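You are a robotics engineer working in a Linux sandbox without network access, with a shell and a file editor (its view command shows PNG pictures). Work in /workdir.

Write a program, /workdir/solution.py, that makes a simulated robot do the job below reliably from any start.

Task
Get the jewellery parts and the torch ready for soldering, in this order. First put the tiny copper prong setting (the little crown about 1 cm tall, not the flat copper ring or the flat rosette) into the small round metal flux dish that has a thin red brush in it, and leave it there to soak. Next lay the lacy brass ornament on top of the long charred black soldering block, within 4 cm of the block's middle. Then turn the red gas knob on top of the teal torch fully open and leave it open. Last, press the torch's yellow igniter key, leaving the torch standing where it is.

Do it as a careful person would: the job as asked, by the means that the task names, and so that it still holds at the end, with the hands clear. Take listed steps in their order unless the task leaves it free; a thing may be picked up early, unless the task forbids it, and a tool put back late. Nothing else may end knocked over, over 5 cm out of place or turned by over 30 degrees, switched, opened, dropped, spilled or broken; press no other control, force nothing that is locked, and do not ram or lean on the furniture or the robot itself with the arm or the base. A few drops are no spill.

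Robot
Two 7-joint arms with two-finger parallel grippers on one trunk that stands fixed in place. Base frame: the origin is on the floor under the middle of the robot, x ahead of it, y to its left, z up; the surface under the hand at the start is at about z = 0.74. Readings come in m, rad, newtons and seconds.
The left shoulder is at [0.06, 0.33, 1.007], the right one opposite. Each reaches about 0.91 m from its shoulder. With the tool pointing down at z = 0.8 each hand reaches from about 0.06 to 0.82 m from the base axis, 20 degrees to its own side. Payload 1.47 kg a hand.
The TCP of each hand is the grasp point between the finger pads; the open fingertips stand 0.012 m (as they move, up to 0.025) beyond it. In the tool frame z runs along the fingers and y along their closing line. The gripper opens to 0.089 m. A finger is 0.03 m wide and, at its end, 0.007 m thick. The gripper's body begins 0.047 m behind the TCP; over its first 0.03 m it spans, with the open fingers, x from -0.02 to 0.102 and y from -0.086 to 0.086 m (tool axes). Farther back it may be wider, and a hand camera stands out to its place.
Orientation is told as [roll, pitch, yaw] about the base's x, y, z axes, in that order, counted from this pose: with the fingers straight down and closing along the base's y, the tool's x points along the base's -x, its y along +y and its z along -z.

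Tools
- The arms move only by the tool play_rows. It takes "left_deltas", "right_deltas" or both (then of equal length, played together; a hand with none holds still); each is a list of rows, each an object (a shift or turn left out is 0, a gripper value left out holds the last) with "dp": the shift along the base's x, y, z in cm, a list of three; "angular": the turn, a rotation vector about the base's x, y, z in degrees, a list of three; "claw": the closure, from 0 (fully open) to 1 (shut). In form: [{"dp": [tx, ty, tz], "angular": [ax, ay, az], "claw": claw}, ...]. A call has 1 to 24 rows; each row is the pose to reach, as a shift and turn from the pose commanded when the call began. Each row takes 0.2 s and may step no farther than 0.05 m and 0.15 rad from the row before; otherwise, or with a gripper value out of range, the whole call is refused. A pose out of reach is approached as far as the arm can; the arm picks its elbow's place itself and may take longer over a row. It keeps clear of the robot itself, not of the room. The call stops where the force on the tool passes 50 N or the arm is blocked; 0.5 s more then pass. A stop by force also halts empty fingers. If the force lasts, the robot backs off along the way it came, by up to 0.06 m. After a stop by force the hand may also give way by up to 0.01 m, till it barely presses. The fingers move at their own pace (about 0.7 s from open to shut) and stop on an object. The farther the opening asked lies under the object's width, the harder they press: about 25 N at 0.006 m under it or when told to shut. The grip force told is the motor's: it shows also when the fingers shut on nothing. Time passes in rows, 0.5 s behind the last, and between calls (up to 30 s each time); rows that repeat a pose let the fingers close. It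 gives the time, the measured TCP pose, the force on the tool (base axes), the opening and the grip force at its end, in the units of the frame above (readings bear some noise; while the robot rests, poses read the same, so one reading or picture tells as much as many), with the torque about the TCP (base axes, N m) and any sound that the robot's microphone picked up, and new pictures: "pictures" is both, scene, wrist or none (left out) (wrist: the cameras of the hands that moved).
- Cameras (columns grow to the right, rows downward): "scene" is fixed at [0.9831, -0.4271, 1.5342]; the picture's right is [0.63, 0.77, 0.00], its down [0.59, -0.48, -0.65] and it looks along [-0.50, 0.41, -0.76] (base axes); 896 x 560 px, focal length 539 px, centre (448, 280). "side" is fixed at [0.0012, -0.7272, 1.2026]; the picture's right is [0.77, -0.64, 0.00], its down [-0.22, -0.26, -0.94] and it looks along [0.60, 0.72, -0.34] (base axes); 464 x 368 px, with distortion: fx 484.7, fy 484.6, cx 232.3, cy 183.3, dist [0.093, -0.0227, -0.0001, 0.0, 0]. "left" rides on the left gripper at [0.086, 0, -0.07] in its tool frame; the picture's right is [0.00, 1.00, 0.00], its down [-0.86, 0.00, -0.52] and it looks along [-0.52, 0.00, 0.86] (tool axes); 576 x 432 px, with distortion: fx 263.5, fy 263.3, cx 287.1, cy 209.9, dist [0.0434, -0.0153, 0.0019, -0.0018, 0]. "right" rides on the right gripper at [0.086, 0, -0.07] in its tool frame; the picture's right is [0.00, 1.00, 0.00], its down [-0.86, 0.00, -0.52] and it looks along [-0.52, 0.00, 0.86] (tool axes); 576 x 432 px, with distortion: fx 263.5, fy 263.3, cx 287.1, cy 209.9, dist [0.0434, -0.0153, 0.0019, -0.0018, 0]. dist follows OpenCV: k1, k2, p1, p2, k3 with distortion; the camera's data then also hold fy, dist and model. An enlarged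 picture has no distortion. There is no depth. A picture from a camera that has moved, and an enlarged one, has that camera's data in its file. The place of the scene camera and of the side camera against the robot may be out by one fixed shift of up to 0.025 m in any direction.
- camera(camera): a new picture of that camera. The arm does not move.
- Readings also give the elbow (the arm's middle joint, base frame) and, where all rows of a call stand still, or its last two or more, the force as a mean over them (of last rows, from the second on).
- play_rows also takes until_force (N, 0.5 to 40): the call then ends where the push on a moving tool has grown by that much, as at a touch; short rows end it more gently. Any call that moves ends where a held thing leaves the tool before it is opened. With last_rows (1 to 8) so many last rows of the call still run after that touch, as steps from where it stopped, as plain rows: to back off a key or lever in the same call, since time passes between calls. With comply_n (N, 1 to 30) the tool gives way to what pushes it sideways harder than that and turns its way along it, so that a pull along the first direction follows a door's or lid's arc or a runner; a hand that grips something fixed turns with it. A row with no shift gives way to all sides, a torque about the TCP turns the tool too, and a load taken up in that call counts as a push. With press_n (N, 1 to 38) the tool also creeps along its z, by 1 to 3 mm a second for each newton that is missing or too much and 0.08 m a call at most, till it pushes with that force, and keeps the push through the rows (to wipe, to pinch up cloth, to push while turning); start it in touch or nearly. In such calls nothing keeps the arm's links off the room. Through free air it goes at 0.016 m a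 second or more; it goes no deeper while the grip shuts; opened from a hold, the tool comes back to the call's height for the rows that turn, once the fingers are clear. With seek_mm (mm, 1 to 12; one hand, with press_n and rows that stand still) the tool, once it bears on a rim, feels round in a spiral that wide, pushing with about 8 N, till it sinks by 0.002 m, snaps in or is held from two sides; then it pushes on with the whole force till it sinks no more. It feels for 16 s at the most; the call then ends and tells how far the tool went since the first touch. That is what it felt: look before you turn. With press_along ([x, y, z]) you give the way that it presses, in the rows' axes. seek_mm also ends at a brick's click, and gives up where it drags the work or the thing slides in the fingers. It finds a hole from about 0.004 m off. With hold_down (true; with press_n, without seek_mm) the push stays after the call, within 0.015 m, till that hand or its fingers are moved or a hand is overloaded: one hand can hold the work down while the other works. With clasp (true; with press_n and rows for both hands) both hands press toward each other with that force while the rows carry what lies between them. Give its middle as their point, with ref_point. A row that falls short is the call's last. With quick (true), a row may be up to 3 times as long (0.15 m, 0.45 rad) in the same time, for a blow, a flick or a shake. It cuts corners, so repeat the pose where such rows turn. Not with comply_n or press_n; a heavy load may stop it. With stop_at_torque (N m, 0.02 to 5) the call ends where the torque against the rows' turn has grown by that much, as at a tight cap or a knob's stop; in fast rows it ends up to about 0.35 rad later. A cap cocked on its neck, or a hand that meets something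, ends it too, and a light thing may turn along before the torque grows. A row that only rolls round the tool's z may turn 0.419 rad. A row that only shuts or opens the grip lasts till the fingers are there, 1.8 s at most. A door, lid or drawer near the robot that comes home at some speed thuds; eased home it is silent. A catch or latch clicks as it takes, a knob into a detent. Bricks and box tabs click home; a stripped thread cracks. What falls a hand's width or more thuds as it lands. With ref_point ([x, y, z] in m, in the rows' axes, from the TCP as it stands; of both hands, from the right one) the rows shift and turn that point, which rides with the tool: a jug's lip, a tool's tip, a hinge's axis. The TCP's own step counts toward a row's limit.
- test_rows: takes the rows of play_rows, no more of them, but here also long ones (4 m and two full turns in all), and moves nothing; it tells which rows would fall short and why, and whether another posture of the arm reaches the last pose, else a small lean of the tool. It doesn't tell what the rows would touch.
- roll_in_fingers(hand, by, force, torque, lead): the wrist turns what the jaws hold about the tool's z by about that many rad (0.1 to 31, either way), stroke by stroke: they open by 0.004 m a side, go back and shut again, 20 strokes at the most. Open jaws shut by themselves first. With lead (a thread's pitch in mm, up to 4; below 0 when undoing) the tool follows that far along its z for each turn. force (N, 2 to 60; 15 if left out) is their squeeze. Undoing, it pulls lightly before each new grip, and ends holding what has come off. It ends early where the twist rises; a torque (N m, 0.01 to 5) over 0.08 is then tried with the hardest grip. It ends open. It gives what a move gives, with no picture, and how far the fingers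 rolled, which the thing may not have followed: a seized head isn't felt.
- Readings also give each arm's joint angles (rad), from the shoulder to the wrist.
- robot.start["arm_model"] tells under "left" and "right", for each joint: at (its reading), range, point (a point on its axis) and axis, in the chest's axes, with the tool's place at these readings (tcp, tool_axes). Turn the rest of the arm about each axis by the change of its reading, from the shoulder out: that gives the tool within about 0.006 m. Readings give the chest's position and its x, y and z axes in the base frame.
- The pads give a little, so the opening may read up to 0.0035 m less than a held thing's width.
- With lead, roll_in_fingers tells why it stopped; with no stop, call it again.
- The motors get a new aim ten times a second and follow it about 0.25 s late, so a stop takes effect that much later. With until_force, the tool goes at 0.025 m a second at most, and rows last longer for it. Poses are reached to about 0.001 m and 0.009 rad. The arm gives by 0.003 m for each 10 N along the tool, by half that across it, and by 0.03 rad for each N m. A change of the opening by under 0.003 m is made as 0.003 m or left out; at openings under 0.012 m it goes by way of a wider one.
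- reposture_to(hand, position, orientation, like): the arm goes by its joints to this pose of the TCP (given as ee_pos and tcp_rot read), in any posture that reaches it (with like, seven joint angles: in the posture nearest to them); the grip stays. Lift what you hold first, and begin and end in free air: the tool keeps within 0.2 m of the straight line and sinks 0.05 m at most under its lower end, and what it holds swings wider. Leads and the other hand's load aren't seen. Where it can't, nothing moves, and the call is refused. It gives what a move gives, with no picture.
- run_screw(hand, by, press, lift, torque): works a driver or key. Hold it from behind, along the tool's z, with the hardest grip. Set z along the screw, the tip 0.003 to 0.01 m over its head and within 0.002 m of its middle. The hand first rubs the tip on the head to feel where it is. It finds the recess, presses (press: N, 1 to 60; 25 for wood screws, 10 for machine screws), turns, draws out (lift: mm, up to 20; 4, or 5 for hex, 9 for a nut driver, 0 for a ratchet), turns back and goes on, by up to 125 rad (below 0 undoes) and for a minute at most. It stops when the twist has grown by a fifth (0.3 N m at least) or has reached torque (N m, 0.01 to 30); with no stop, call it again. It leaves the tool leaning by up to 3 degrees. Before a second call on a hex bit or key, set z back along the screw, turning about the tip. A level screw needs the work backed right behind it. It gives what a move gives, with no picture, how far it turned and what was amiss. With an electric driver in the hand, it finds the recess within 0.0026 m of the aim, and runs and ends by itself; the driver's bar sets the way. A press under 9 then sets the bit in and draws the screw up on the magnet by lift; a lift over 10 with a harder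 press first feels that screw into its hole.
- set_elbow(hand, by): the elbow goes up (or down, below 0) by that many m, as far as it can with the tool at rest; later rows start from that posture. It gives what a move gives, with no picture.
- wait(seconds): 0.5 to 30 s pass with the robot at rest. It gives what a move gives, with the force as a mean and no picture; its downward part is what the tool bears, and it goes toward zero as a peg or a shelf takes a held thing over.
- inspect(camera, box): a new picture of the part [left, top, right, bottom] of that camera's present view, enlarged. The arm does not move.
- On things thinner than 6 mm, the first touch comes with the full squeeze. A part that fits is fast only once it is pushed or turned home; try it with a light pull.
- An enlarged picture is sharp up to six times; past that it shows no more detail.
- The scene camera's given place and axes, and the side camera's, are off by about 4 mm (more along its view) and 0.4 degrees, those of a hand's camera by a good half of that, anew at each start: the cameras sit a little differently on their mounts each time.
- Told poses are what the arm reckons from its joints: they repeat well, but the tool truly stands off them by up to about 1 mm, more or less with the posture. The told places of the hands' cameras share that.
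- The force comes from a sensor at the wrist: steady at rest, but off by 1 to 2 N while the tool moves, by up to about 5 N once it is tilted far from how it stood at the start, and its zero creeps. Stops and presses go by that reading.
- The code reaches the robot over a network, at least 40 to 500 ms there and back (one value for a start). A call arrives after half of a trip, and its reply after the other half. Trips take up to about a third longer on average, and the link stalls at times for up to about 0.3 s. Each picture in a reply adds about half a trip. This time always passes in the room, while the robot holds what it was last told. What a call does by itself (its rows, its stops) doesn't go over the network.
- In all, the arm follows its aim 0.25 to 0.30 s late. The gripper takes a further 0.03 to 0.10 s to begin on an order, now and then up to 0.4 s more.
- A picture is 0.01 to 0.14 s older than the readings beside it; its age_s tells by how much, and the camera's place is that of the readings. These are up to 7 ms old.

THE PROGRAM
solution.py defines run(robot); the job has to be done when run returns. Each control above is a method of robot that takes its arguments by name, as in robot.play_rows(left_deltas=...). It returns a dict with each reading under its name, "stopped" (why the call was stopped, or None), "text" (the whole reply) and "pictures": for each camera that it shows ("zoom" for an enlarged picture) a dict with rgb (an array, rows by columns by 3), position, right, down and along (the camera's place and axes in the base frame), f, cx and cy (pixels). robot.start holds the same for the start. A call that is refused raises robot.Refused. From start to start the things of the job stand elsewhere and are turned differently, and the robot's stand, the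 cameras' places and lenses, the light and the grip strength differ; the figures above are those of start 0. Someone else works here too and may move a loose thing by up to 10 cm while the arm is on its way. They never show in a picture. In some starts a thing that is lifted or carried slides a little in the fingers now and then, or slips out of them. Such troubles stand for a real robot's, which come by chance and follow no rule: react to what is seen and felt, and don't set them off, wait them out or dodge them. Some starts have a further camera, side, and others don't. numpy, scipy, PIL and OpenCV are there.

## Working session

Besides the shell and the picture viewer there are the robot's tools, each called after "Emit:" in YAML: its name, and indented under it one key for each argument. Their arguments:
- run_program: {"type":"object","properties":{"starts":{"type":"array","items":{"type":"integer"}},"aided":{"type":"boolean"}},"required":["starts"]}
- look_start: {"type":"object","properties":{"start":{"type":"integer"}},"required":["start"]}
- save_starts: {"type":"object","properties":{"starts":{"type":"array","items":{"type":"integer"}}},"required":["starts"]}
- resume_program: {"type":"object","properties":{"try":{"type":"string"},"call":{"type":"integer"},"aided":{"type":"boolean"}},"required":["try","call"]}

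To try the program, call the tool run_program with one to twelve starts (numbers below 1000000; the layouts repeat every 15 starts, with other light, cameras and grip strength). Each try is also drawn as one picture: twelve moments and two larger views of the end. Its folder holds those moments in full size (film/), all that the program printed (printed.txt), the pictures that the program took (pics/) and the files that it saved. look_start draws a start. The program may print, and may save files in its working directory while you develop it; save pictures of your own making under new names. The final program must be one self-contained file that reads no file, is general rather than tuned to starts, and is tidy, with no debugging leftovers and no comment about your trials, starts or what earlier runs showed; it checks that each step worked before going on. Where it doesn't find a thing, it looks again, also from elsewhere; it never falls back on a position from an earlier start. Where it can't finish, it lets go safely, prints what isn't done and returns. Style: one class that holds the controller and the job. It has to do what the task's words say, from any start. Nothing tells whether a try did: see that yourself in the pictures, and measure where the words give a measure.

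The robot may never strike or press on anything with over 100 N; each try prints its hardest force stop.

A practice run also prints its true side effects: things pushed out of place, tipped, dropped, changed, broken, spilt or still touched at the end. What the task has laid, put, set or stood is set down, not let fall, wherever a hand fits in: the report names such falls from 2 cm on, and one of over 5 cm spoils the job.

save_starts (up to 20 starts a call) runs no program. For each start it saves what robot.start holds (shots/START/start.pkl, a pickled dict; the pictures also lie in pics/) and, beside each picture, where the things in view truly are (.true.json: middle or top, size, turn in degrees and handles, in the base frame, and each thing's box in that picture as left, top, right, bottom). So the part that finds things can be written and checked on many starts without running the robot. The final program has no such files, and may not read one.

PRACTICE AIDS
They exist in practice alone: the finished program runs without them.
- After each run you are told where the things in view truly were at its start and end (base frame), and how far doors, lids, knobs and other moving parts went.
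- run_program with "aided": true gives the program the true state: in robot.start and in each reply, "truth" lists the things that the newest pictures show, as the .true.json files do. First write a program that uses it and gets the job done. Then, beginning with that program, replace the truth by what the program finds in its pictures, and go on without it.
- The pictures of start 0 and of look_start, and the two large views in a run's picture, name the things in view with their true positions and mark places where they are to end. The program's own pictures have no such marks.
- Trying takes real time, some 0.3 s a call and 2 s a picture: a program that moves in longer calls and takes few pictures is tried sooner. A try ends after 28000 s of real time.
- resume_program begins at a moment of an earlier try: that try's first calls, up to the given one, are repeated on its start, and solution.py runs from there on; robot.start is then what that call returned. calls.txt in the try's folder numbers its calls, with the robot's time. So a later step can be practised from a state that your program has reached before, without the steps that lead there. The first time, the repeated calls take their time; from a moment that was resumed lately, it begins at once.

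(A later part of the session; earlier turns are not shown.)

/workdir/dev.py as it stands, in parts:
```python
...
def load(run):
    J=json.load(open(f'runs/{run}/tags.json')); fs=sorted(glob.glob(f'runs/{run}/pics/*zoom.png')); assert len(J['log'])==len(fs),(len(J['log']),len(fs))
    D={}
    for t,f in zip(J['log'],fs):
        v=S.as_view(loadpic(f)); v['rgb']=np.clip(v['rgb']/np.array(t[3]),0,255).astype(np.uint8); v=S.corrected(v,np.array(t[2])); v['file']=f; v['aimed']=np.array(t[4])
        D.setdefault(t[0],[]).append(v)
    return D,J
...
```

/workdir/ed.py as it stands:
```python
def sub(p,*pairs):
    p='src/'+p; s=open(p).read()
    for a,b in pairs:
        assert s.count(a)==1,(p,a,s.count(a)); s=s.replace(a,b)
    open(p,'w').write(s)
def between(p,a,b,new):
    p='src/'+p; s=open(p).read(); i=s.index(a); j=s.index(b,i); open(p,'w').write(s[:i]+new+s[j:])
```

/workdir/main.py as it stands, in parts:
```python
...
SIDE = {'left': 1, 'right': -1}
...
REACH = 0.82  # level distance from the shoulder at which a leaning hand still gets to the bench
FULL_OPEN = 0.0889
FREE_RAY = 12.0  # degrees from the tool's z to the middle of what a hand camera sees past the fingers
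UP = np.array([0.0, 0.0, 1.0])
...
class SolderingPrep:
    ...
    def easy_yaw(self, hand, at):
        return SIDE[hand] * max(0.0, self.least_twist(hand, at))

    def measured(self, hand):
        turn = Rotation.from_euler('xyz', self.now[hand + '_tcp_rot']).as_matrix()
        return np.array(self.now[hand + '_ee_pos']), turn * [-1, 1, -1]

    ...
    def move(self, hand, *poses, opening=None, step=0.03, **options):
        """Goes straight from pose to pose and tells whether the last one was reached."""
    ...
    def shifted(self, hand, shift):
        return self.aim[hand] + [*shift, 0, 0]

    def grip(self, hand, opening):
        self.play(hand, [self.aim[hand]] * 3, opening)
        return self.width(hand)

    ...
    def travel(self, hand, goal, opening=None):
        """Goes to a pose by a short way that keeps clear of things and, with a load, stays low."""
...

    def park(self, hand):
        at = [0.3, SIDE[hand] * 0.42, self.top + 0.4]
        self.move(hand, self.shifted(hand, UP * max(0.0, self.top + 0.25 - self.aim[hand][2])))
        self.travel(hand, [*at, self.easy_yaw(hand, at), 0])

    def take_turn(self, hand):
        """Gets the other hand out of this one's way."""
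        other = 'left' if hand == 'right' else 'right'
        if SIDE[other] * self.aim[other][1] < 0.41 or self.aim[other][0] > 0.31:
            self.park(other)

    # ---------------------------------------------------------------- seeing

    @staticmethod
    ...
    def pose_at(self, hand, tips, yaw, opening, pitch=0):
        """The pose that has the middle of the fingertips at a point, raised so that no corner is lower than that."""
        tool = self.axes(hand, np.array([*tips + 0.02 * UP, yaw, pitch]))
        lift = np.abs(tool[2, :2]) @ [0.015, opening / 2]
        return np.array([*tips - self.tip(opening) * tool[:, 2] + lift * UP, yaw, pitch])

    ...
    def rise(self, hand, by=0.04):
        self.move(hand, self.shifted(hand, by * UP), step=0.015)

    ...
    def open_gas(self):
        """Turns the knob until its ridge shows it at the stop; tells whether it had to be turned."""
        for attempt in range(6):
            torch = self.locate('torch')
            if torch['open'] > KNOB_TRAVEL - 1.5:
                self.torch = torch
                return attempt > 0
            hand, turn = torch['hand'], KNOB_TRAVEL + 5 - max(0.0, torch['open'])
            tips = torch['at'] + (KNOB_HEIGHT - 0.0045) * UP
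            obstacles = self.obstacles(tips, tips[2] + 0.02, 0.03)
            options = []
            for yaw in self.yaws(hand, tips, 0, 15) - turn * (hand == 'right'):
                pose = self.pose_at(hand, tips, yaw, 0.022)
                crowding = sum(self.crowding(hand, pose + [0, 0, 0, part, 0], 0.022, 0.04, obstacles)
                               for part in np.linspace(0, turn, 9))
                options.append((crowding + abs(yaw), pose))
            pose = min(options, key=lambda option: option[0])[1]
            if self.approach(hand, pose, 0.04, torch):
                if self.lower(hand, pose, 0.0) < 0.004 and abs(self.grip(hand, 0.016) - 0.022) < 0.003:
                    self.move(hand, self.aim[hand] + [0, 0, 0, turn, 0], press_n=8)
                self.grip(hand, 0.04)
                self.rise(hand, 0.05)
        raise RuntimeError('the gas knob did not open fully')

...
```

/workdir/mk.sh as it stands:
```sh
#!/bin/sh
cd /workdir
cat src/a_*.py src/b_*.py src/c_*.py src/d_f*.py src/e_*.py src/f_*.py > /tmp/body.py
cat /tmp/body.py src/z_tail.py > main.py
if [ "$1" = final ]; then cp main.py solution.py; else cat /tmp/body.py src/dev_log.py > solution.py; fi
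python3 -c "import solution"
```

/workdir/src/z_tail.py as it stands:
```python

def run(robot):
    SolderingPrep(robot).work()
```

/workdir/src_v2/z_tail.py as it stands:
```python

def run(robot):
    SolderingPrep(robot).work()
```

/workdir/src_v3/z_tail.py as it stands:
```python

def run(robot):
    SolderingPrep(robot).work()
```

```bash
cd /workdir; cat > jl.py <<'EOF'
import json,sys,numpy as np
np.set_printoptions(suppress=True,linewidth=170)
J=json.load(open(f'runs/{sys.argv[1]}/tags.json'))['jl']
for hand in sys.argv[2:]:
    last=None
    for n,h,aim,q,e in J:
        if h!=hand: continue
        if last is None or np.abs(np.subtract(q,last)).max()>0.45:
            s=1 if h=='left' else -1
            print(h[0],n,' '.join('%.2f'%v for v in aim[:3]),'%.0f %.0f'%tuple(aim[3:]),'az %.2f |'%np.arctan2(aim[1]-s*.33,aim[0]-.06),' '.join('%.2f'%v for v in q),'| e',' '.join('%.2f'%v for v in np.subtract(e,[.06,s*.33,1.007]))); last=q
EOF
python3 jl.py 017_start50 right left
```

```text
r 2 0.37 -0.12 1.14 0 0 az 0.59 | 0.95 -0.33 -0.28 1.86 -0.09 1.59 -2.46 | e -0.01 -0.05 0.29
r 5 0.43 -0.08 1.30 0 -24 az 0.59 | 0.95 -0.16 -0.16 1.37 -0.32 1.62 -2.43 | e 0.01 -0.00 0.30
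r 14 0.30 -0.42 1.14 -31 0 az -0.36 | 0.65 -0.91 -0.50 2.12 -0.40 1.84 -2.40 | e -0.15 -0.14 0.22
r 39 0.48 -0.11 1.01 -120 -10 az 0.48 | 0.56 0.11 -0.04 1.76 -0.08 1.43 -0.51 | e 0.07 0.04 0.29
r 41 0.49 -0.19 1.01 -60 10 az 0.31 | 0.43 -0.05 -0.20 1.98 0.17 1.26 -1.91 | e 0.04 0.01 0.29
r 43 0.47 -0.14 1.01 0 0 az 0.43 | 0.53 -0.07 -0.09 2.00 -0.01 1.22 -2.70 | e 0.03 0.01 0.30
r 49 0.29 -0.18 1.13 0 0 az 0.58 | 0.62 -0.65 -0.03 2.14 -0.02 1.65 -2.54 | e -0.11 -0.08 0.26
r 53 0.57 -0.18 1.12 0 -8 az 0.28 | 0.56 0.10 -0.28 1.51 -0.01 1.40 -2.85 | e 0.07 0.03 0.29
r 65 0.48 -0.09 0.93 0 0 az 0.52 | 0.70 0.10 -0.18 2.03 0.02 1.00 -2.63 | e 0.07 0.05 0.29
r 73 0.34 0.07 0.95 0 0 az 0.96 | 0.90 0.06 0.06 2.03 -0.01 1.05 -2.17 | e 0.04 0.06 0.29
r 82 0.49 -0.08 0.77 -38 0 az 0.52 | 0.69 0.42 -0.17 2.14 0.13 0.59 -2.05 | e 0.13 0.10 0.25
r 86 0.34 0.06 0.83 -120 0 az 0.96 | 1.11 0.23 -0.15 2.18 0.05 0.74 -0.13 | e 0.06 0.10 0.27
r 94 0.30 -0.42 1.14 -31 0 az -0.36 | 1.09 -1.13 -0.58 2.08 -0.58 2.04 -2.08 | e -0.09 -0.23 0.17
r 113 0.72 -0.26 0.93 -2 -4 az 0.11 | 2.63 -1.08 -1.84 1.12 -1.05 1.50 -2.55 | e 0.26 -0.09 0.13
r 122 0.30 -0.42 1.14 -31 0 az -0.36 | 1.05 -1.10 -0.57 2.08 -0.57 2.01 -2.11 | e -0.10 -0.22 0.17
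r 133 0.71 -0.25 0.85 -58 -15 az 0.12 | 2.68 -0.93 -2.15 1.42 -1.07 1.24 -1.42 | e 0.25 -0.07 0.15
r 141 0.47 0.05 0.86 -43 -15 az 0.76 | 3.06 -0.85 -1.91 1.75 -1.09 1.35 -0.93 | e 0.23 0.03 0.18
r 161 0.46 0.08 0.85 -42 -15 az 0.80 | 3.06 -1.30 -1.55 1.67 -1.49 1.72 -0.86 | e 0.29 0.03 0.08
r 178 0.69 -0.25 0.85 -57 -15 az 0.13 | 2.51 -1.34 -1.57 1.48 -1.59 1.66 -1.32 | e 0.26 -0.13 0.07
r 186 0.30 -0.42 1.14 -31 0 az -0.36 | 1.56 -1.38 -0.51 2.01 -0.73 2.33 -1.71 | e 0.02 -0.28 0.10
l 1 0.37 0.12 1.14 -0 0 az -0.59 | 1.11 -0.35 -0.40 1.86 -0.13 1.60 -2.42 | e -0.01 0.06 0.29
l 4 0.30 0.42 1.14 31 0 az 0.36 | 0.73 -0.93 -0.52 2.10 -0.43 1.87 -2.35 | e -0.14 0.16 0.21
l 15 0.48 0.11 1.01 120 -10 az -0.49 | 0.64 0.11 -0.11 1.76 -0.08 1.43 -0.50 | e 0.07 -0.05 0.29
l 17 0.49 0.19 1.01 60 10 az -0.31 | 0.50 -0.05 -0.27 1.98 0.16 1.26 -1.91 | e 0.04 -0.01 0.29
l 19 0.47 0.14 1.01 0 0 az -0.43 | 0.59 -0.07 -0.16 1.98 -0.01 1.23 -2.70 | e 0.03 -0.01 0.30
l 23 0.37 0.24 1.13 0 0 az -0.29 | 0.64 -0.52 -0.24 2.04 -0.12 1.61 -2.72 | e -0.07 0.07 0.28
l 29 0.57 0.18 1.12 0 -8 az -0.28 | 0.54 0.11 -0.26 1.49 -0.01 1.41 -2.86 | e 0.08 -0.03 0.28
l 38 0.30 0.42 1.14 31 0 az 0.36 | 0.33 -0.79 -0.37 2.12 -0.26 1.76 -2.60 | e -0.16 0.07 0.24
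l 95 0.37 0.06 0.95 0 0 az -0.71 | 0.72 -0.19 -0.00 2.29 -0.00 1.04 -2.43 | e -0.00 0.00 0.30
l 112 0.30 0.42 1.14 31 0 az 0.36 | 0.33 -0.79 -0.37 2.13 -0.27 1.76 -2.60 | e -0.16 0.07 0.24
l 123 0.45 0.21 1.05 0 0 az -0.29 | 0.65 -0.25 -0.31 2.04 -0.08 1.35 -2.78 | e -0.01 0.03 0.30
l 132 0.30 0.42 1.14 31 0 az 0.36 | 0.35 -0.80 -0.38 2.13 -0.28 1.76 -2.58 | e -0.16 0.08 0.24
```

```bash
cd /workdir; python3 - <<'EOF'
from ed import *
sub('a_head.py',("FULL_OPEN =","REST = [0.33, -0.79, -0.37, 2.12, -0.26, 1.76, -2.6]  # a parked arm's joint angles, with room to go anywhere from there\nFULL_OPEN ="))
between('b_motion.py',"    def park(self, hand):","    def take_turn",'''    def park(self, hand):
        at = [0.3, SIDE[hand] * 0.42, self.top + 0.4]
        self.move(hand, self.shifted(hand, UP * max(0.0, self.top + 0.25 - self.aim[hand][2])))
        if self.travel(hand, [*at, self.easy_yaw(hand, at), 0]):
            if np.abs(np.subtract(self.now[hand + '_joint angles'], REST)).max() > 0.2:
                self.now = self.robot.reposture_to(hand=hand, position=at, like=REST,
                                                   orientation=[0, 0, np.radians(self.aim[hand][3])])

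''')
sub('b_motion.py',('''        """Gets the other hand out of this one's way."""''','''        """Gets the other hand out of this one's way, and unwinds this arm if its shoulder is near its stop."""'''),
("            self.park(other)\n","            self.park(other)\n        if abs(self.now[hand + '_joint angles'][0]) > 2 and not self.held:\n            self.park(hand)\n"))
EOF
./mk.sh; python3 - <<'EOF'
import json
for t in json.load(open('/workdir/shots/0/pics/000_scene.true.json'))if 1 else []:
    pass
J=json.load(open('/workdir/shots/0/pics/000_scene.true.json')); J=J if isinstance(J,list) else list(J.values())[0]
for t in J:
    if 'torch' in t['name']: print(t)
EOF
cat > src/dev_knob.py <<'EOF'

def run(robot):
    np.set_printoptions(suppress=True)
    b=SolderingPrep(robot); b.top=.74; b.relief[:]=.74; h='left'
    def truth():
        T={t['name']:t for t in robot.camera(camera='scene')['truth']}
        k,y=T['torch gas knob'],T['torch igniter key']; 
        a=np.array(k['centre']); d=np.array(y['centre'])-a
        return a,T['butane torch']['yaw'],[v for n,v in k.items() if n not in('name','centre','size','box','foot_top_z')]
    b.park('right'); at,yaw,k=truth(); print(at,yaw,k)
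    sign=1
    for err,opt,strokes in TRIALS:
        y0=10 if sign>0 else 135
        pose=b.pose_at(h,at+[*err,-0.0025],y0,0.022)
        b.move(h,[*b.aim[h][:2],max(b.aim[h][2],pose[2]+.04),*b.aim[h][3:]],pose+[0,0,.04,0,0],opening=0.04); b.move(h,pose,step=0.008)
        w=b.grip(h,0.016); f0=b.now[h+'_contact_force']; out=[]
        try:
            for s in range(strokes):
                b.move(h,b.aim[h]+[0,0,0,sign*125/strokes,0],**opt)
                out.append((np.round(b.now[h+'_contact_force'],1).tolist(),round(b.now[h+'_moment'][2],3)))
        except robot.Refused as e: print('refused',e)
        d=((b.measured(h)[0]-pose[:3])*1000).round(1); turned=np.degrees(b.now[h+'_tcp_rot'][2])-y0
        b.grip(h,0.04); b.rise(h,0.045)
        a2,y2,k=truth(); print(sign,err,opt,'F0',f0,out,'d',d,'turned %.0f'%turned,'torch',round(y2-yaw,1),((a2-at)*1000).round(),k)
        at,yaw=a2,y2; sign=-sign
E=(0.0025,0.0015)
TRIALS=[(e,o,n) for o,n in(({},1),({'press_n':8},1),({'press_n':20},1),({'press_n':20,'comply_n':2},1),({'comply_n':1},1)) for e in(E,(-E[0],E[1]))]
EOF
cat main.py src/dev_knob.py > solution.py
```

```text
Traceback (most recent call last):
  File "<stdin>", line 5, in <module>
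TypeError: 'float' object is not iterable
```

Emit:
run_program:
  starts: [47]
  aided: true

```text
start 47: the program ran to its end; ended at 134 s after 74 calls; force stops 0; side effects: none; picture: runs/018_start47/film.png
truly, at the start (base frame, m): copper prong setting middle [0.574, -0.05, 0.744], turned -144.0 degrees; flux dish middle [0.39, 0.064, 0.755], turned -90.0 degrees; brass filigree ornament middle [0.753, -0.26, 0.749], turned -98.0 degrees; charred soldering block middle [0.486, 0.218, 0.761], turned -90.0 degrees; torch gas knob middle [0.62, 0.04, 0.901], turned to 0.0 degrees (shut 0.0, open 120.0); torch igniter key middle [0.593, 0.04, 0.871], slid to -0.0 (shut 0.0, open 0.005); flux brush middle [0.387, 0.086, 0.768], turned -91.0 degrees; sooted clay tile middle [0.439, 0.224, 0.744], turned -90.0 degrees; round wooden block middle [0.453, 0.025, 0.781], turned -90.0 degrees; broken black tile middle [0.537, 0.248, 0.744], turned -90.0 degrees; butane torch middle [0.635, 0.04, 0.818], turned -90.0 degrees; chain nose pliers handle middle [0.384, -0.117, 0.745], turned to 0.0 degrees (shut 0.0, open 35.0); chain nose pliers middle [0.412, -0.116, 0.745], turned -90.0 degrees; bent copper strip middle [0.446, -0.149, 0.74], turned -90.0 degrees; copper halo ring middle [0.385, -0.028, 0.741], turned -90.0 degrees; steel binding wire middle [0.441, -0.06, 0.74], turned -90.0 degrees
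truly, at the end (base frame, m): copper prong setting middle [0.574, -0.05, 0.744], turned -144.0 degrees; flux dish middle [0.39, 0.064, 0.755], turned -90.0 degrees; brass filigree ornament middle [0.753, -0.26, 0.749], turned -98.0 degrees; charred soldering block middle [0.486, 0.218, 0.761], turned -90.0 degrees; torch gas knob middle [0.621, 0.046, 0.901], turned to 1.0 degrees (shut 0.0, open 120.0); torch igniter key middle [0.594, 0.045, 0.871], slid to -0.0 (shut 0.0, open 0.005); butane torch middle [0.636, 0.046, 0.818], turned -89.0 degrees; lid middle [0.812, -0.057, 1.053], turned -90.0 degrees; water bottle middle [0.812, -0.057, 0.899], turned -90.0 degrees; tiny copper rosette middle [0.585, -0.031, 0.741], turned -90.0 degrees; black pin vice middle [0.73, -0.021, 0.752], turned -90.0 degrees; soldering tweezers leaf middle [0.702, 0.143, 0.745], turned to -0.0 degrees (shut 0.0, open 2.0); soldering tweezers middle [0.694, 0.155, 0.741], turned -90.0 degrees; fine copper wire middle [0.62, -0.081, 0.741], turned -90.0 degrees; round wooden block middle [0.453, 0.025, 0.781], turned -90.0 degrees; thick copper wire middle [0.631, -0.087, 0.742], turned -90.0 degrees
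truly, parts that move: torch gas knob turns from 0 (shut) to 120 (open) degrees: 0 at the start, 0 to 111 on the way, 1 at the end; torch igniter key slides from 0 (shut) to 5 (open) mm: -0 at the start, -0 to -0 on the way, -0 at the end; chain nose pliers handle turns from 0 (shut) to 35 (open) degrees: 0 at the start, 0 to 0 on the way, 0 at the end; soldering tweezers leaf turns from 0 (shut) to 2 (open) degrees: -0 at the start, -0 to -0 on the way, -0 at the end
[0.62  0.04  0.901] -90.0 [[[0.62, 0.04, 0.902]], 'turns', [0.0, 0.0, 1.0], [0.62, 0.04, 0.896], 0.0, [0.0, 120.0]]
1 (0.0025, 0.0015) {} F0 [-0.1, -0.2, 0.1] [([-0.3, 0.2, -0.2], -0.01)] d [-0.1  0.   0.3] turned 125 torch 14.0 [3. 1. 0.] [[[0.623, 0.041, 0.902]], 'turns', [0.0, 0.0, 1.0], [0.623, 0.041, 0.896], 111.0, [0.0, 120.0]]
-1 (-0.0025, 0.0015) {} F0 [0.1, 0.3, 0.0] [([-0.4, -0.1, -0.1], 0.0)] d [-0.3 -0.4  0. ] turned -125 torch -19.0 [-8.  0.  0.] [[[0.615, 0.041, 0.902]], 'turns', [0.0, 0.0, 1.0], [0.615, 0.041, 0.896], 6.3, [0.0, 120.0]]
1 (0.0025, 0.0015) {'press_n': 8} F0 [0.2, -0.2, 0.2] [([-1.3, 0.5, 8.1], -0.05)] d [ 0.9  0.4 -1.2] turned 125 torch 36.0 [5. 0. 0.] [[[0.62, 0.041, 0.902]], 'turns', [0.0, 0.0, 1.0], [0.62, 0.041, 0.896], 95.7, [0.0, 120.0]]
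-1 (-0.0025, 0.0015) {'press_n': 8} F0 [0.4, 0.4, 0.0] [([1.6, -0.2, 7.9], 0.05)] d [ 1.6 -0.4  0. ] turned -125 torch -29.0 [-4.  1.  0.] [[[0.616, 0.042, 0.902]], 'turns', [0.0, 0.0, 1.0], [0.616, 0.042, 0.896], 0.0, [0.0, 120.0]]
1 (0.0025, 0.0015) {'press_n': 20} F0 [0.0, -0.3, 0.1] [([-0.1, 0.9, 20.3], -0.15)] d [ 3.9 -0.  -1.1] turned 125 torch 64.0 [9. 0. 0.] [[[0.625, 0.042, 0.902]], 'turns', [0.0, 0.0, 1.0], [0.625, 0.042, 0.896], 60.0, [0.0, 120.0]]
-1 (-0.0025, 0.0015) {'press_n': 20} F0 [-0.4, -0.1, -0.1] [([-0.1, -0.8, 20.9], 0.19)] d [ 3.6 -1.3 -1. ] turned -125 torch -63.0 [-2.  0.  0.] [[[0.623, 0.042, 0.902]], 'turns', [0.0, 0.0, 1.0], [0.623, 0.042, 0.896], 0.0, [0.0, 120.0]]
1 (0.0025, 0.0015) {'press_n': 20, 'comply_n': 2} F0 [-0.1, -0.2, 0.0] [([0.0, 2.7, 20.0], -0.19)] d [ 0.3  1.7 -1. ] turned 125 torch 55.0 [5. 2. 0.] [[[0.628, 0.044, 0.902]], 'turns', [0.0, 0.0, 1.0], [0.628, 0.044, 0.896], 69.3, [0.0, 120.0]]
-1 (-0.0025, 0.0015) {'press_n': 20, 'comply_n': 2} F0 [-0.2, 0.6, 0.0] [([-0.5, -1.0, 21.8], 0.31)] d [ 1.4 -1.7 -1. ] turned -125 torch -55.0 [-4.  0.  0.] [[[0.624, 0.044, 0.902]], 'turns', [0.0, 0.0, 1.0], [0.624, 0.044, 0.896], 0.0, [0.0, 120.0]]
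1 (0.0025, 0.0015) {'comply_n': 1} F0 [-0.8, -0.8, 0.3] [([-0.6, -0.1, 0.0], 0.0)] d [ 0.3  0.5 -0.2] turned 125 torch 19.0 [4. 1. 0.] [[[0.628, 0.045, 0.902]], 'turns', [0.0, 0.0, 1.0], [0.628, 0.045, 0.896], 106.3, [0.0, 120.0]]
-1 (-0.0025, 0.0015) {'comply_n': 1} F0 [-0.5, -0.3, 0.3] [([-1.1, 1.1, 0.0], 0.02)] d [0.3 0.6 0.5] turned -125 torch -21.0 [-7.  1.  0.] [[[0.621, 0.046, 0.902]], 'turns', [0.0, 0.0, 1.0], [0.621, 0.046, 0.896], 1.0, [0.0, 120.0]]
```

```bash
cd /workdir; python3 - <<'EOF'
from ed import *
sub('f_job.py',(", press_n=8)",")"))
EOF
./mk.sh; cat > src/dev_knob.py <<'EOF'

def run(robot):
    np.set_printoptions(suppress=True)
    b=SolderingPrep(robot); b.top=.74; b.relief[:]=.74; h='left'
    def truth():
        T={t['name']:t for t in robot.camera(camera='scene')['truth']}
        k=T['torch gas knob']
        return np.array(k['centre']),T['butane torch']['yaw'],[v for v in k.values() if isinstance(v,float)][-1]
    b.park('right'); at,yaw,k=truth()
    sign=1
    for err,dz,strokes in TRIALS:
        y0=10 if sign>0 else 128
        pose=b.pose_at(h,at+np.array([*err,dz])/1000,y0,0.022)
        b.move(h,[*b.aim[h][:2],max(b.aim[h][2],pose[2]+.03),*b.aim[h][3:]],pose+[0,0,.03,0,0],opening=0.034); b.move(h,pose,step=0.008)
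        for s in range(strokes):
            w=b.grip(h,0.016)
            b.move(h,b.aim[h]+[0,0,0,sign*112/strokes,0])
            b.grip(h,0.034)
        fz=b.now[h+'_contact_force'][2]; b.rise(h,0.035)
        a2,y2,k=truth(); print(sign,err,dz,strokes,'w',w,'torch',round(y2-yaw,1),((a2-at)*1000).round()[:2],k)
        at,yaw=a2,y2; sign=-sign
TRIALS=[((0,0),-1.5,1),((0,0),-1.5,1),((1,0),-1.5,1),((0,1),-1.5,1),((-1,0),-1.5,1),((0,-1),-1.5,1),((2,0),-1.5,1),((0,2),-1.5,1),((-2,0),-1.5,1),((0,-2),-1.5,1),
 ((0,0),-4,1),((0,0),-5,1),((0,0),-6,1),((0,0),1,1),((2,0),-1.5,4),((0,2),-1.5,4),((-2,0),-1.5,4),((0,-2),-1.5,4),((2,0),2,1),((0,2),2,1)]
EOF
cat main.py src/dev_knob.py > solution.py
```

```text
(no output)
```

Emit:
run_program:
  starts: [47]
  aided: true

```text
start 47: the program ran to its end; ended at 287 s after 180 calls; force stops 0; side effects: none; picture: runs/019_start47/film.png
truly, at the start (base frame, m): copper prong setting middle [0.574, -0.05, 0.744], turned -144.0 degrees; flux dish middle [0.39, 0.064, 0.755], turned -90.0 degrees; brass filigree ornament middle [0.753, -0.26, 0.749], turned -98.0 degrees; charred soldering block middle [0.486, 0.218, 0.761], turned -90.0 degrees; torch gas knob middle [0.62, 0.04, 0.901], turned to 0.0 degrees (shut 0.0, open 120.0); torch igniter key middle [0.593, 0.04, 0.871], slid to -0.0 (shut 0.0, open 0.005); flux brush middle [0.387, 0.086, 0.768], turned -91.0 degrees; sooted clay tile middle [0.439, 0.224, 0.744], turned -90.0 degrees; round wooden block middle [0.453, 0.025, 0.781], turned -90.0 degrees; broken black tile middle [0.537, 0.248, 0.744], turned -90.0 degrees; butane torch middle [0.635, 0.04, 0.818], turned -90.0 degrees; chain nose pliers handle middle [0.384, -0.117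, 0.745], turned to 0.0 degrees (shut 0.0, open 35.0); chain nose pliers middle [0.412, -0.116, 0.745], turned -90.0 degrees; bent copper strip middle [0.446, -0.149, 0.74], turned -90.0 degrees; copper halo ring middle [0.385, -0.028, 0.741], turned -90.0 degrees; steel binding wire middle [0.441, -0.06, 0.74], turned -90.0 degrees
truly, at the end (base frame, m): copper prong setting middle [0.574, -0.05, 0.744], turned -144.0 degrees; flux dish middle [0.39, 0.064, 0.755], turned -90.0 degrees; brass filigree ornament middle [0.753, -0.26, 0.749], turned -98.0 degrees; charred soldering block middle [0.486, 0.218, 0.761], turned -90.0 degrees; torch gas knob middle [0.618, 0.043, 0.901], turned to 0.0 degrees (shut 0.0, open 120.0); torch igniter key middle [0.591, 0.043, 0.871], slid to -0.0 (shut 0.0, open 0.005); butane torch middle [0.633, 0.043, 0.818], turned -90.0 degrees; tiny copper rosette middle [0.585, -0.031, 0.741], turned -90.0 degrees; water bottle middle [0.812, -0.057, 0.899], turned -90.0 degrees; lid middle [0.812, -0.057, 1.053], turned -90.0 degrees; black pin vice middle [0.73, -0.021, 0.752], turned -90.0 degrees; round wooden block middle [0.453, 0.025, 0.781], turned -90.0 degrees; soldering tweezers leaf middle [0.702, 0.143, 0.745], turned to -0.0 degrees (shut 0.0, open 2.0); fine copper wire middle [0.62, -0.081, 0.741], turned -90.0 degrees; thick copper wire middle [0.631, -0.087, 0.742], turned -90.0 degrees; soldering tweezers middle [0.694, 0.155, 0.741], turned -90.0 degrees
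truly, parts that move: torch gas knob turns from 0 (shut) to 120 (open) degrees: 0 at the start, 0 to 112.5 on the way, 0 at the end; torch igniter key slides from 0 (shut) to 5 (open) mm: -0 at the start, -0 to -0 on the way, -0 at the end; chain nose pliers handle turns from 0 (shut) to 35 (open) degrees: 0 at the start, 0 to 0 on the way, 0 at the end; soldering tweezers leaf turns from 0 (shut) to 2 (open) degrees: -0 at the start, -0 to -0 on the way, -0 at the end
1 (0, 0) -1.5 1 w 0.0213 torch 6.0 [0. 0.] 105.9
-1 (0, 0) -1.5 1 w 0.0216 torch -8.0 [0. 0.] 1.9
1 (1, 0) -1.5 1 w 0.0213 torch 7.0 [ 2. -1.] 106.8
-1 (0, 1) -1.5 1 w 0.0216 torch -11.0 [-1.  1.] 6.5
1 (-1, 0) -1.5 1 w 0.0213 torch 11.0 [-2.  3.] 107.1
-1 (0, -1) -1.5 1 w 0.0216 torch -6.0 [ 1. -1.] 1.3
1 (2, 0) -1.5 1 w 0.0213 torch 9.0 [ 3. -2.] 104.1
-1 (0, 2) -1.5 1 w 0.0216 torch -8.0 [-2.  1.] -0.0
1 (-2, 0) -1.5 1 w 0.0213 torch 16.0 [-4.  4.] 95.9
-1 (0, -2) -1.5 1 w 0.0216 torch -16.0 [ 1. -2.] 0.0
1 (0, 0) -4 1 w 0.0216 torch 1.0 [0. 1.] 111.6
-1 (0, 0) -5 1 w 0.0216 torch -1.0 [0. 0.] 0.0
1 (0, 0) -6 1 w 0.0216 torch 2.0 [ 0. -1.] 110.5
-1 (0, 0) 1 1 w 0.0216 torch -6.0 [-1.  0.] 4.6
1 (2, 0) -1.5 4 w 0.0213 torch 4.0 [ 3. -2.] 112.4
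-1 (0, 2) -1.5 4 w 0.0216 torch -6.0 [-2.  1.] 6.7
1 (-2, 0) -1.5 4 w 0.0213 torch 13.0 [-4.  3.] 105.4
-1 (0, -2) -1.5 4 w 0.0216 torch -7.0 [ 1. -2.] 0.3
1 (2, 0) 2 1 w 0.0213 torch 14.0 [ 4. -2.] 97.5
-1 (0, 2) 2 1 w 0.0213 torch -14.0 [-1.  2.] 0.0
```

```bash
cd /workdir; ls; ls runs | tail -30; wc -l src/*.py; cat mk.sh ed.py
```

```text
base.py
data.py
dev.py
ed.py
jl.py
main.py
main_v1.py
mk.sh
mont.py
pics
runs
shots
solution.py
src
src_v2
src_v3
start0
t1.py
t10.py
t11.py
t12.py
t13.py
t14.py
t2.py
t3.py
t4.py
t5.py
t6.py
t7.py
t8.py
t9.py
tab.py
v
vis.py
012_start33
012_start34
012_start36
012_start38
013_start35
013_start37
013_start39
013_start40
013_start41
013_start42
013_start43
013_start44
014_start32
014_start34
014_start41
014_start43
014_start44
015_start2
015_start3
015_start6
015_start8
016_start45
016_start46
016_start47
016_start48
016_start49
016_start50
017_start50
018_start47
019_start47
   59 src/a_head.py
  154 src/b_motion.py
  200 src/c_see.py
  285 src/d_find.py
   29 src/dev_collect.py
   26 src/dev_drop.py
   23 src/dev_knob.py
   41 src/dev_log.py
   67 src/e_search.py
  287 src/f_job.py
    3 src/z_tail.py
 1174 total
#!/bin/sh
cd /workdir
cat src/a_*.py src/b_*.py src/c_*.py src/d_f*.py src/e_*.py src/f_*.py > /tmp/body.py
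cat /tmp/body.py src/z_tail.py > main.py
if [ "$1" = final ]; then cp main.py solution.py; else cat /tmp/body.py src/dev_log.py > solution.py; fi
python3 -c "import solution"
def sub(p,*pairs):
    p='src/'+p; s=open(p).read()
    for a,b in pairs:
        assert s.count(a)==1,(p,a,s.count(a)); s=s.replace(a,b)
    open(p,'w').write(s)
def between(p,a,b,new):
    p='src/'+p; s=open(p).read(); i=s.index(a); j=s.index(b,i); open(p,'w').write(s[:i]+new+s[j:])
```

```bash
cd /workdir; cat src/a_head.py src/b_motion.py
```

```text
"""Gets the jewellery parts and the torch ready for soldering.

The hand cameras map the bench by stereo from shifted poses. Each thing is then found by its shape and
colour, measured again from close by, handled by touch, and looked at once more to check the step.
"""
import itertools

import cv2
import numpy as np
from scipy import ndimage
from scipy.optimize import differential_evolution, least_squares
from scipy.spatial.transform import Rotation

# A pose is [x, y, z, yaw, pitch] in m and degrees. A view is a dict: rgb, at, axes (rows: right, down, along), K.
SIDE = {'left': 1, 'right': -1}
SHOULDER = np.array([0.06, 0.33, 1.007])
REACH = 0.82  # level distance from the shoulder at which a leaning hand still gets to the bench
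REST = [0.33, -0.79, -0.37, 2.12, -0.26, 1.76, -2.6]  # a parked arm's joint angles, with room to go anywhere from there
FULL_OPEN = 0.0889
FREE_RAY = 12.0  # degrees from the tool's z to the middle of what a hand camera sees past the fingers
UP = np.array([0.0, 0.0, 1.0])
KNOB_HEIGHT = 0.163  # of the middle of the gas knob over the foot of the torch
KNOB_TRAVEL = 120.0  # degrees, anticlockwise from above
DISH_FLOOR = 0.015
ORNAMENT_MIDDLE = 0.009 * UP
RELIEF_CELL = 0.004
TILES = ((0.36, 12), (0.64, 20))  # how far ahead a survey tile lies, and how far its view leans

# For a close look at each thing: the height aimed at, the camera's distance and half the width taken in.
CLOSE_LOOK = {'setting': (0.0, 0.27, 0.11), 'dish': (0.015, 0.27, 0.11), 'ornament': (0.01, 0.25, 0.1),
              'block': (0.0, 0.36, 0.23), 'torch': (KNOB_HEIGHT, 0.2, 0.08)}
# For each thing carried: its width and height, the fingertips' height over its underside, the radius of the part
# gripped, the step in degrees between the ways to grip it, and how far off the planned height it may touch down.
GRIPS = {'setting': {'width': 0.011, 'height': 0.01, 'tips': 0.0025, 'radius': 0.011, 'step': 90, 'slack': 0.009},
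         'ornament': {'width': 0.049, 'height': 0.018, 'tips': 0.01, 'radius': 0.028, 'step': 7.5, 'slack': 0.016}}
FINGER_ROOM = 0.011  # how much wider than a thing the fingers come down
SQUEEZE = 0.003  # the opening asked for to hold a thing
# For each pitch of the hand, where the middle of the fingertips may stand from the thing's middle, in mm along the yaw.
OFFSETS = {0: range(-9, 10, 3), -15: (3, 6, 9), -30: (6, 9, 12), 20: (-6, -9), 35: (-9, -12), 50: (-9,)}


class SolderingPrep:
    def __init__(self, robot):
        self.robot = robot
        self.now = robot.start
        self.aim = {hand: np.array([*self.now[hand + '_ee_pos'], *np.degrees(self.now[hand + '_tcp_rot'])[:0:-1]])
                    for hand in SIDE}
        self.tool = {hand: self.measured(hand)[1] for hand in SIDE}
        self.mount = {hand: self.camera_mount(hand) for hand in SIDE}
        self.fix = {hand: np.zeros(6) for hand in SIDE}
        self.white = {hand: np.ones(3) for hand in SIDE}
        self.top = 0.74
        self.points = np.empty((0, 3))
        self.relief = np.full((600, 600), self.top)
        self.places = {}
        self.held = None
        self.handled = False
        self.torch = None

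    # ---------------------------------------------------------------- moving

    @staticmethod
    def upright(yaw, pitch=0.0):
        """The tool's x, y and z as columns."""
        return Rotation.from_euler('yz', [pitch, yaw], degrees=True).as_matrix() * [-1, 1, -1]

    def axes(self, hand, pose):
        """The tool's axes at a pose, leant away from the shoulder as far as the arm needs to reach it."""
        tool = self.upright(*pose[3:])
        out = pose[:3] - SHOULDER * [1, SIDE[hand], 1]
        leans = np.radians(np.arange(-60, 60, 0.1))
        wrist = np.hypot(np.hypot(*out[:2]) - 0.247 * np.sin(leans) - 0.076 * np.cos(leans),
                         out[2] + 0.247 * np.cos(leans) - 0.076 * np.sin(leans))
        out = np.array([*out[:2], 0]) / np.hypot(*out[:2])
        extra = leans[np.maximum(wrist, 0.638).argmin()] - np.arcsin(tool[:, 2] @ out)
        return Rotation.from_rotvec(max(0.0, extra) * np.cross(out, UP)).as_matrix() @ tool

    @staticmethod
    def heading(degrees):
        return np.array([np.cos(np.radians(degrees)), np.sin(np.radians(degrees)), 0.0])

    @staticmethod
    def tip(opening):
        """How far the fingertips stand beyond the TCP."""
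        return np.sqrt(0.055 ** 2 - (opening / 2 - 0.009) ** 2) - 0.030

    @staticmethod
    def stretch(hand, at):
        return np.hypot(at[0] - SHOULDER[0], SIDE[hand] * at[1] - SHOULDER[1])

    @staticmethod
    def least_twist(hand, at):
        """The yaw, counted to the hand's own side, at which its last joint is nearly at its end."""
        return np.degrees(np.arctan2(SIDE[hand] * at[1] - SHOULDER[1], at[0] - SHOULDER[0])) + 10

    def easy_yaw(self, hand, at):
        return SIDE[hand] * max(0.0, self.least_twist(hand, at))

    def measured(self, hand):
        turn = Rotation.from_euler('xyz', self.now[hand + '_tcp_rot']).as_matrix()
        return np.array(self.now[hand + '_ee_pos']), turn * [-1, 1, -1]

    def width(self, hand):
        return self.now[hand + '_grip_width']

    def play(self, hand, poses, opening=None, **options):
        """Plays one row for each pose and tells whether the last one was reached."""
        poses = np.array([self.aim[hand], *poses])
        tools = np.array([self.tool[hand]] + [self.axes(hand, pose) for pose in poses[1:]])
        turns = Rotation.from_matrix(tools @ tools[0].T).as_rotvec(degrees=True)
        claw = {} if opening is None else {'claw': float(np.clip(1 - opening / FULL_OPEN, 0, 1))}
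        rows = [{'dp': (100 * (pose - poses[0])[:3]).tolist(), 'angular': turn.tolist(), **claw}
                for pose, turn in zip(poses[1:], turns[1:])]
        self.now = self.robot.play_rows(**{hand + '_deltas': rows}, **options)
        at, tool = self.measured(hand)
        apart, askew = np.linalg.norm(poses[:, :3] - at, axis=1), Rotation.from_matrix(tools @ tool.T).magnitude()
        reached = not self.now['stopped'] and apart[-1] < 0.006 and askew[-1] < 0.05
        row = -1 if reached else np.argmin(apart + 0.1 * askew)
        self.aim[hand] = np.array([*((poses[row, :3] + at) / 2 if reached else at), *poses[row, 3:]])
        self.tool[hand] = tools[row] if askew[row] < 0.02 else tool
        return reached

    def move(self, hand, *poses, opening=None, step=0.03, **options):
        """Goes straight from pose to pose and tells whether the last one was reached."""
        rows, last = [], self.aim[hand]
        for pose in np.array(poses, float):
            span = max(np.linalg.norm(pose[:3] - last[:3]) / step, np.linalg.norm(pose[3:] - last[3:]) / 6)
            if span > 0.05:
                rows += list(np.linspace(last, pose, int(np.ceil(span)) + 1)[1:])
                last = pose
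        rows = rows or [np.array(poses[-1], float)]
        for first in range(0, len(rows), 24):
            if not self.play(hand, rows[first:first + 24], opening, **options):
                return False
        return True

    def shifted(self, hand, shift):
        return self.aim[hand] + [*shift, 0, 0]

    def grip(self, hand, opening):
        self.play(hand, [self.aim[hand]] * 3, opening)
        return self.width(hand)

    def hand_boxes(self, narrowest, widest):
        """The hand between two openings as boxes in the tool's frame that are open to the back.

        Each is: x from, x to, |y| from, |y| to, z of its front, and the room wanted round it.
        """
        inner, outer, tip = narrowest / 2, widest / 2, self.tip(narrowest)
        return [(-0.015, 0.015, inner, outer + 0.0075, tip, 0.004),
                (-0.009, 0.009, inner, outer + 0.014, tip - 0.006, 0.004),
                (-0.015, 0.015, inner, outer + 0.034, tip - 0.042, 0.008),
                (-0.01, 0.01, -1, outer + 0.05, tip - 0.06, 0.008),
                (-0.038, 0.038, -1, 0.052, -0.047, 0.01),
                (-0.055, 0.105, -1, 0.02, -0.062, 0.015),
                (-0.045, 0.045, -1, 0.045, -0.14, 0.015),
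                (-0.07, 0.07, -1, 0.07, -0.19, 0.03)]

    def clear_heights(self, hand, poses, opening=None):
        """For each pose, the lowest height at which the hand and its load clear all that the map holds."""
        boxes, margin = self.hand_boxes(0.018, max(self.width(hand), opening or 0)), 0.03
        body = np.hstack([np.mgrid[back - room:front + room:9j, -far - room:far + room:9j, end - 0.06:end:4j]
                          .reshape(3, -1) for back, front, _, far, end, room in boxes])
        if self.held and self.held['hand'] == hand:
            body, margin = np.hstack([body, self.held['body'].T]), 0.018
        heights = []
        for pose in poses:
            x, y, z = self.axes(hand, pose) @ body
            heights.append((self.relief[self.cells(x + pose[0], y + pose[1])] - z).max() + margin)
        return np.array(heights)

    def route(self, hand, start, via, goal, opening):
        """Poses by way of a point that rise only as early and come down as soon as the map allows."""
        way = [start]
        for end in (via, goal):
            span = max(np.linalg.norm(end[:2] - way[-1][:2]) / 0.02, np.linalg.norm(end[3:] - way[-1][3:]) / 5.5)
            way += list(np.linspace(way[-1], end, int(span) + 2)[1:])
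        way = np.array(way)
        way[:, 2] = min(start[2], goal[2])
        needed = ndimage.maximum_filter1d(np.maximum(self.clear_heights(hand, way, opening), way[:, 2]), 3)
        way[:, 2] = np.minimum(np.maximum.accumulate(needed), np.maximum.accumulate(needed[::-1])[::-1])
        return way

    def travel(self, hand, goal, opening=None):
        """Goes to a pose by a short way that keeps clear of things and, with a load, stays low."""
        start, goal, options = self.aim[hand], np.array(goal, float), []
        middle = (start + goal) / 2
        bends = (0, -0.04, 0.04, -0.08, 0.08, -0.16, 0.16) if self.held else (0,)
        for bend in itertools.product(bends, repeat=2):
            if middle[0] + bend[0] > min(start[0], goal[0]) - 0.012:
                way = self.route(hand, start, middle + [*bend, 0, 0, 0], goal, opening)
                options.append((way[:, 2].mean() + 0.1 * np.linalg.norm(np.diff(way[:, :2], axis=0), axis=1).sum(), way))
        way = min(options, key=lambda option: option[0])[1]
        if not self.held:
            way = np.maximum([start, goal], [-np.inf, -np.inf, way[:, 2].max(), -np.inf, -np.inf])
        return self.move(hand, *way, goal, opening=opening)

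    def park(self, hand):
        at = [0.3, SIDE[hand] * 0.42, self.top + 0.4]
        self.move(hand, self.shifted(hand, UP * max(0.0, self.top + 0.25 - self.aim[hand][2])))
        if self.travel(hand, [*at, self.easy_yaw(hand, at), 0]):
            if np.abs(np.subtract(self.now[hand + '_joint angles'], REST)).max() > 0.2:
                self.now = self.robot.reposture_to(hand=hand, position=at, like=REST,
                                                   orientation=[0, 0, np.radians(self.aim[hand][3])])

    def take_turn(self, hand):
        """Gets the other hand out of this one's way, and unwinds this arm if its shoulder is near its stop."""
        other = 'left' if hand == 'right' else 'right'
        if SIDE[other] * self.aim[other][1] < 0.41 or self.aim[other][0] > 0.31:
            self.park(other)
        if abs(self.now[hand + '_joint angles'][0]) > 2 and not self.held:
            self.park(hand)
```

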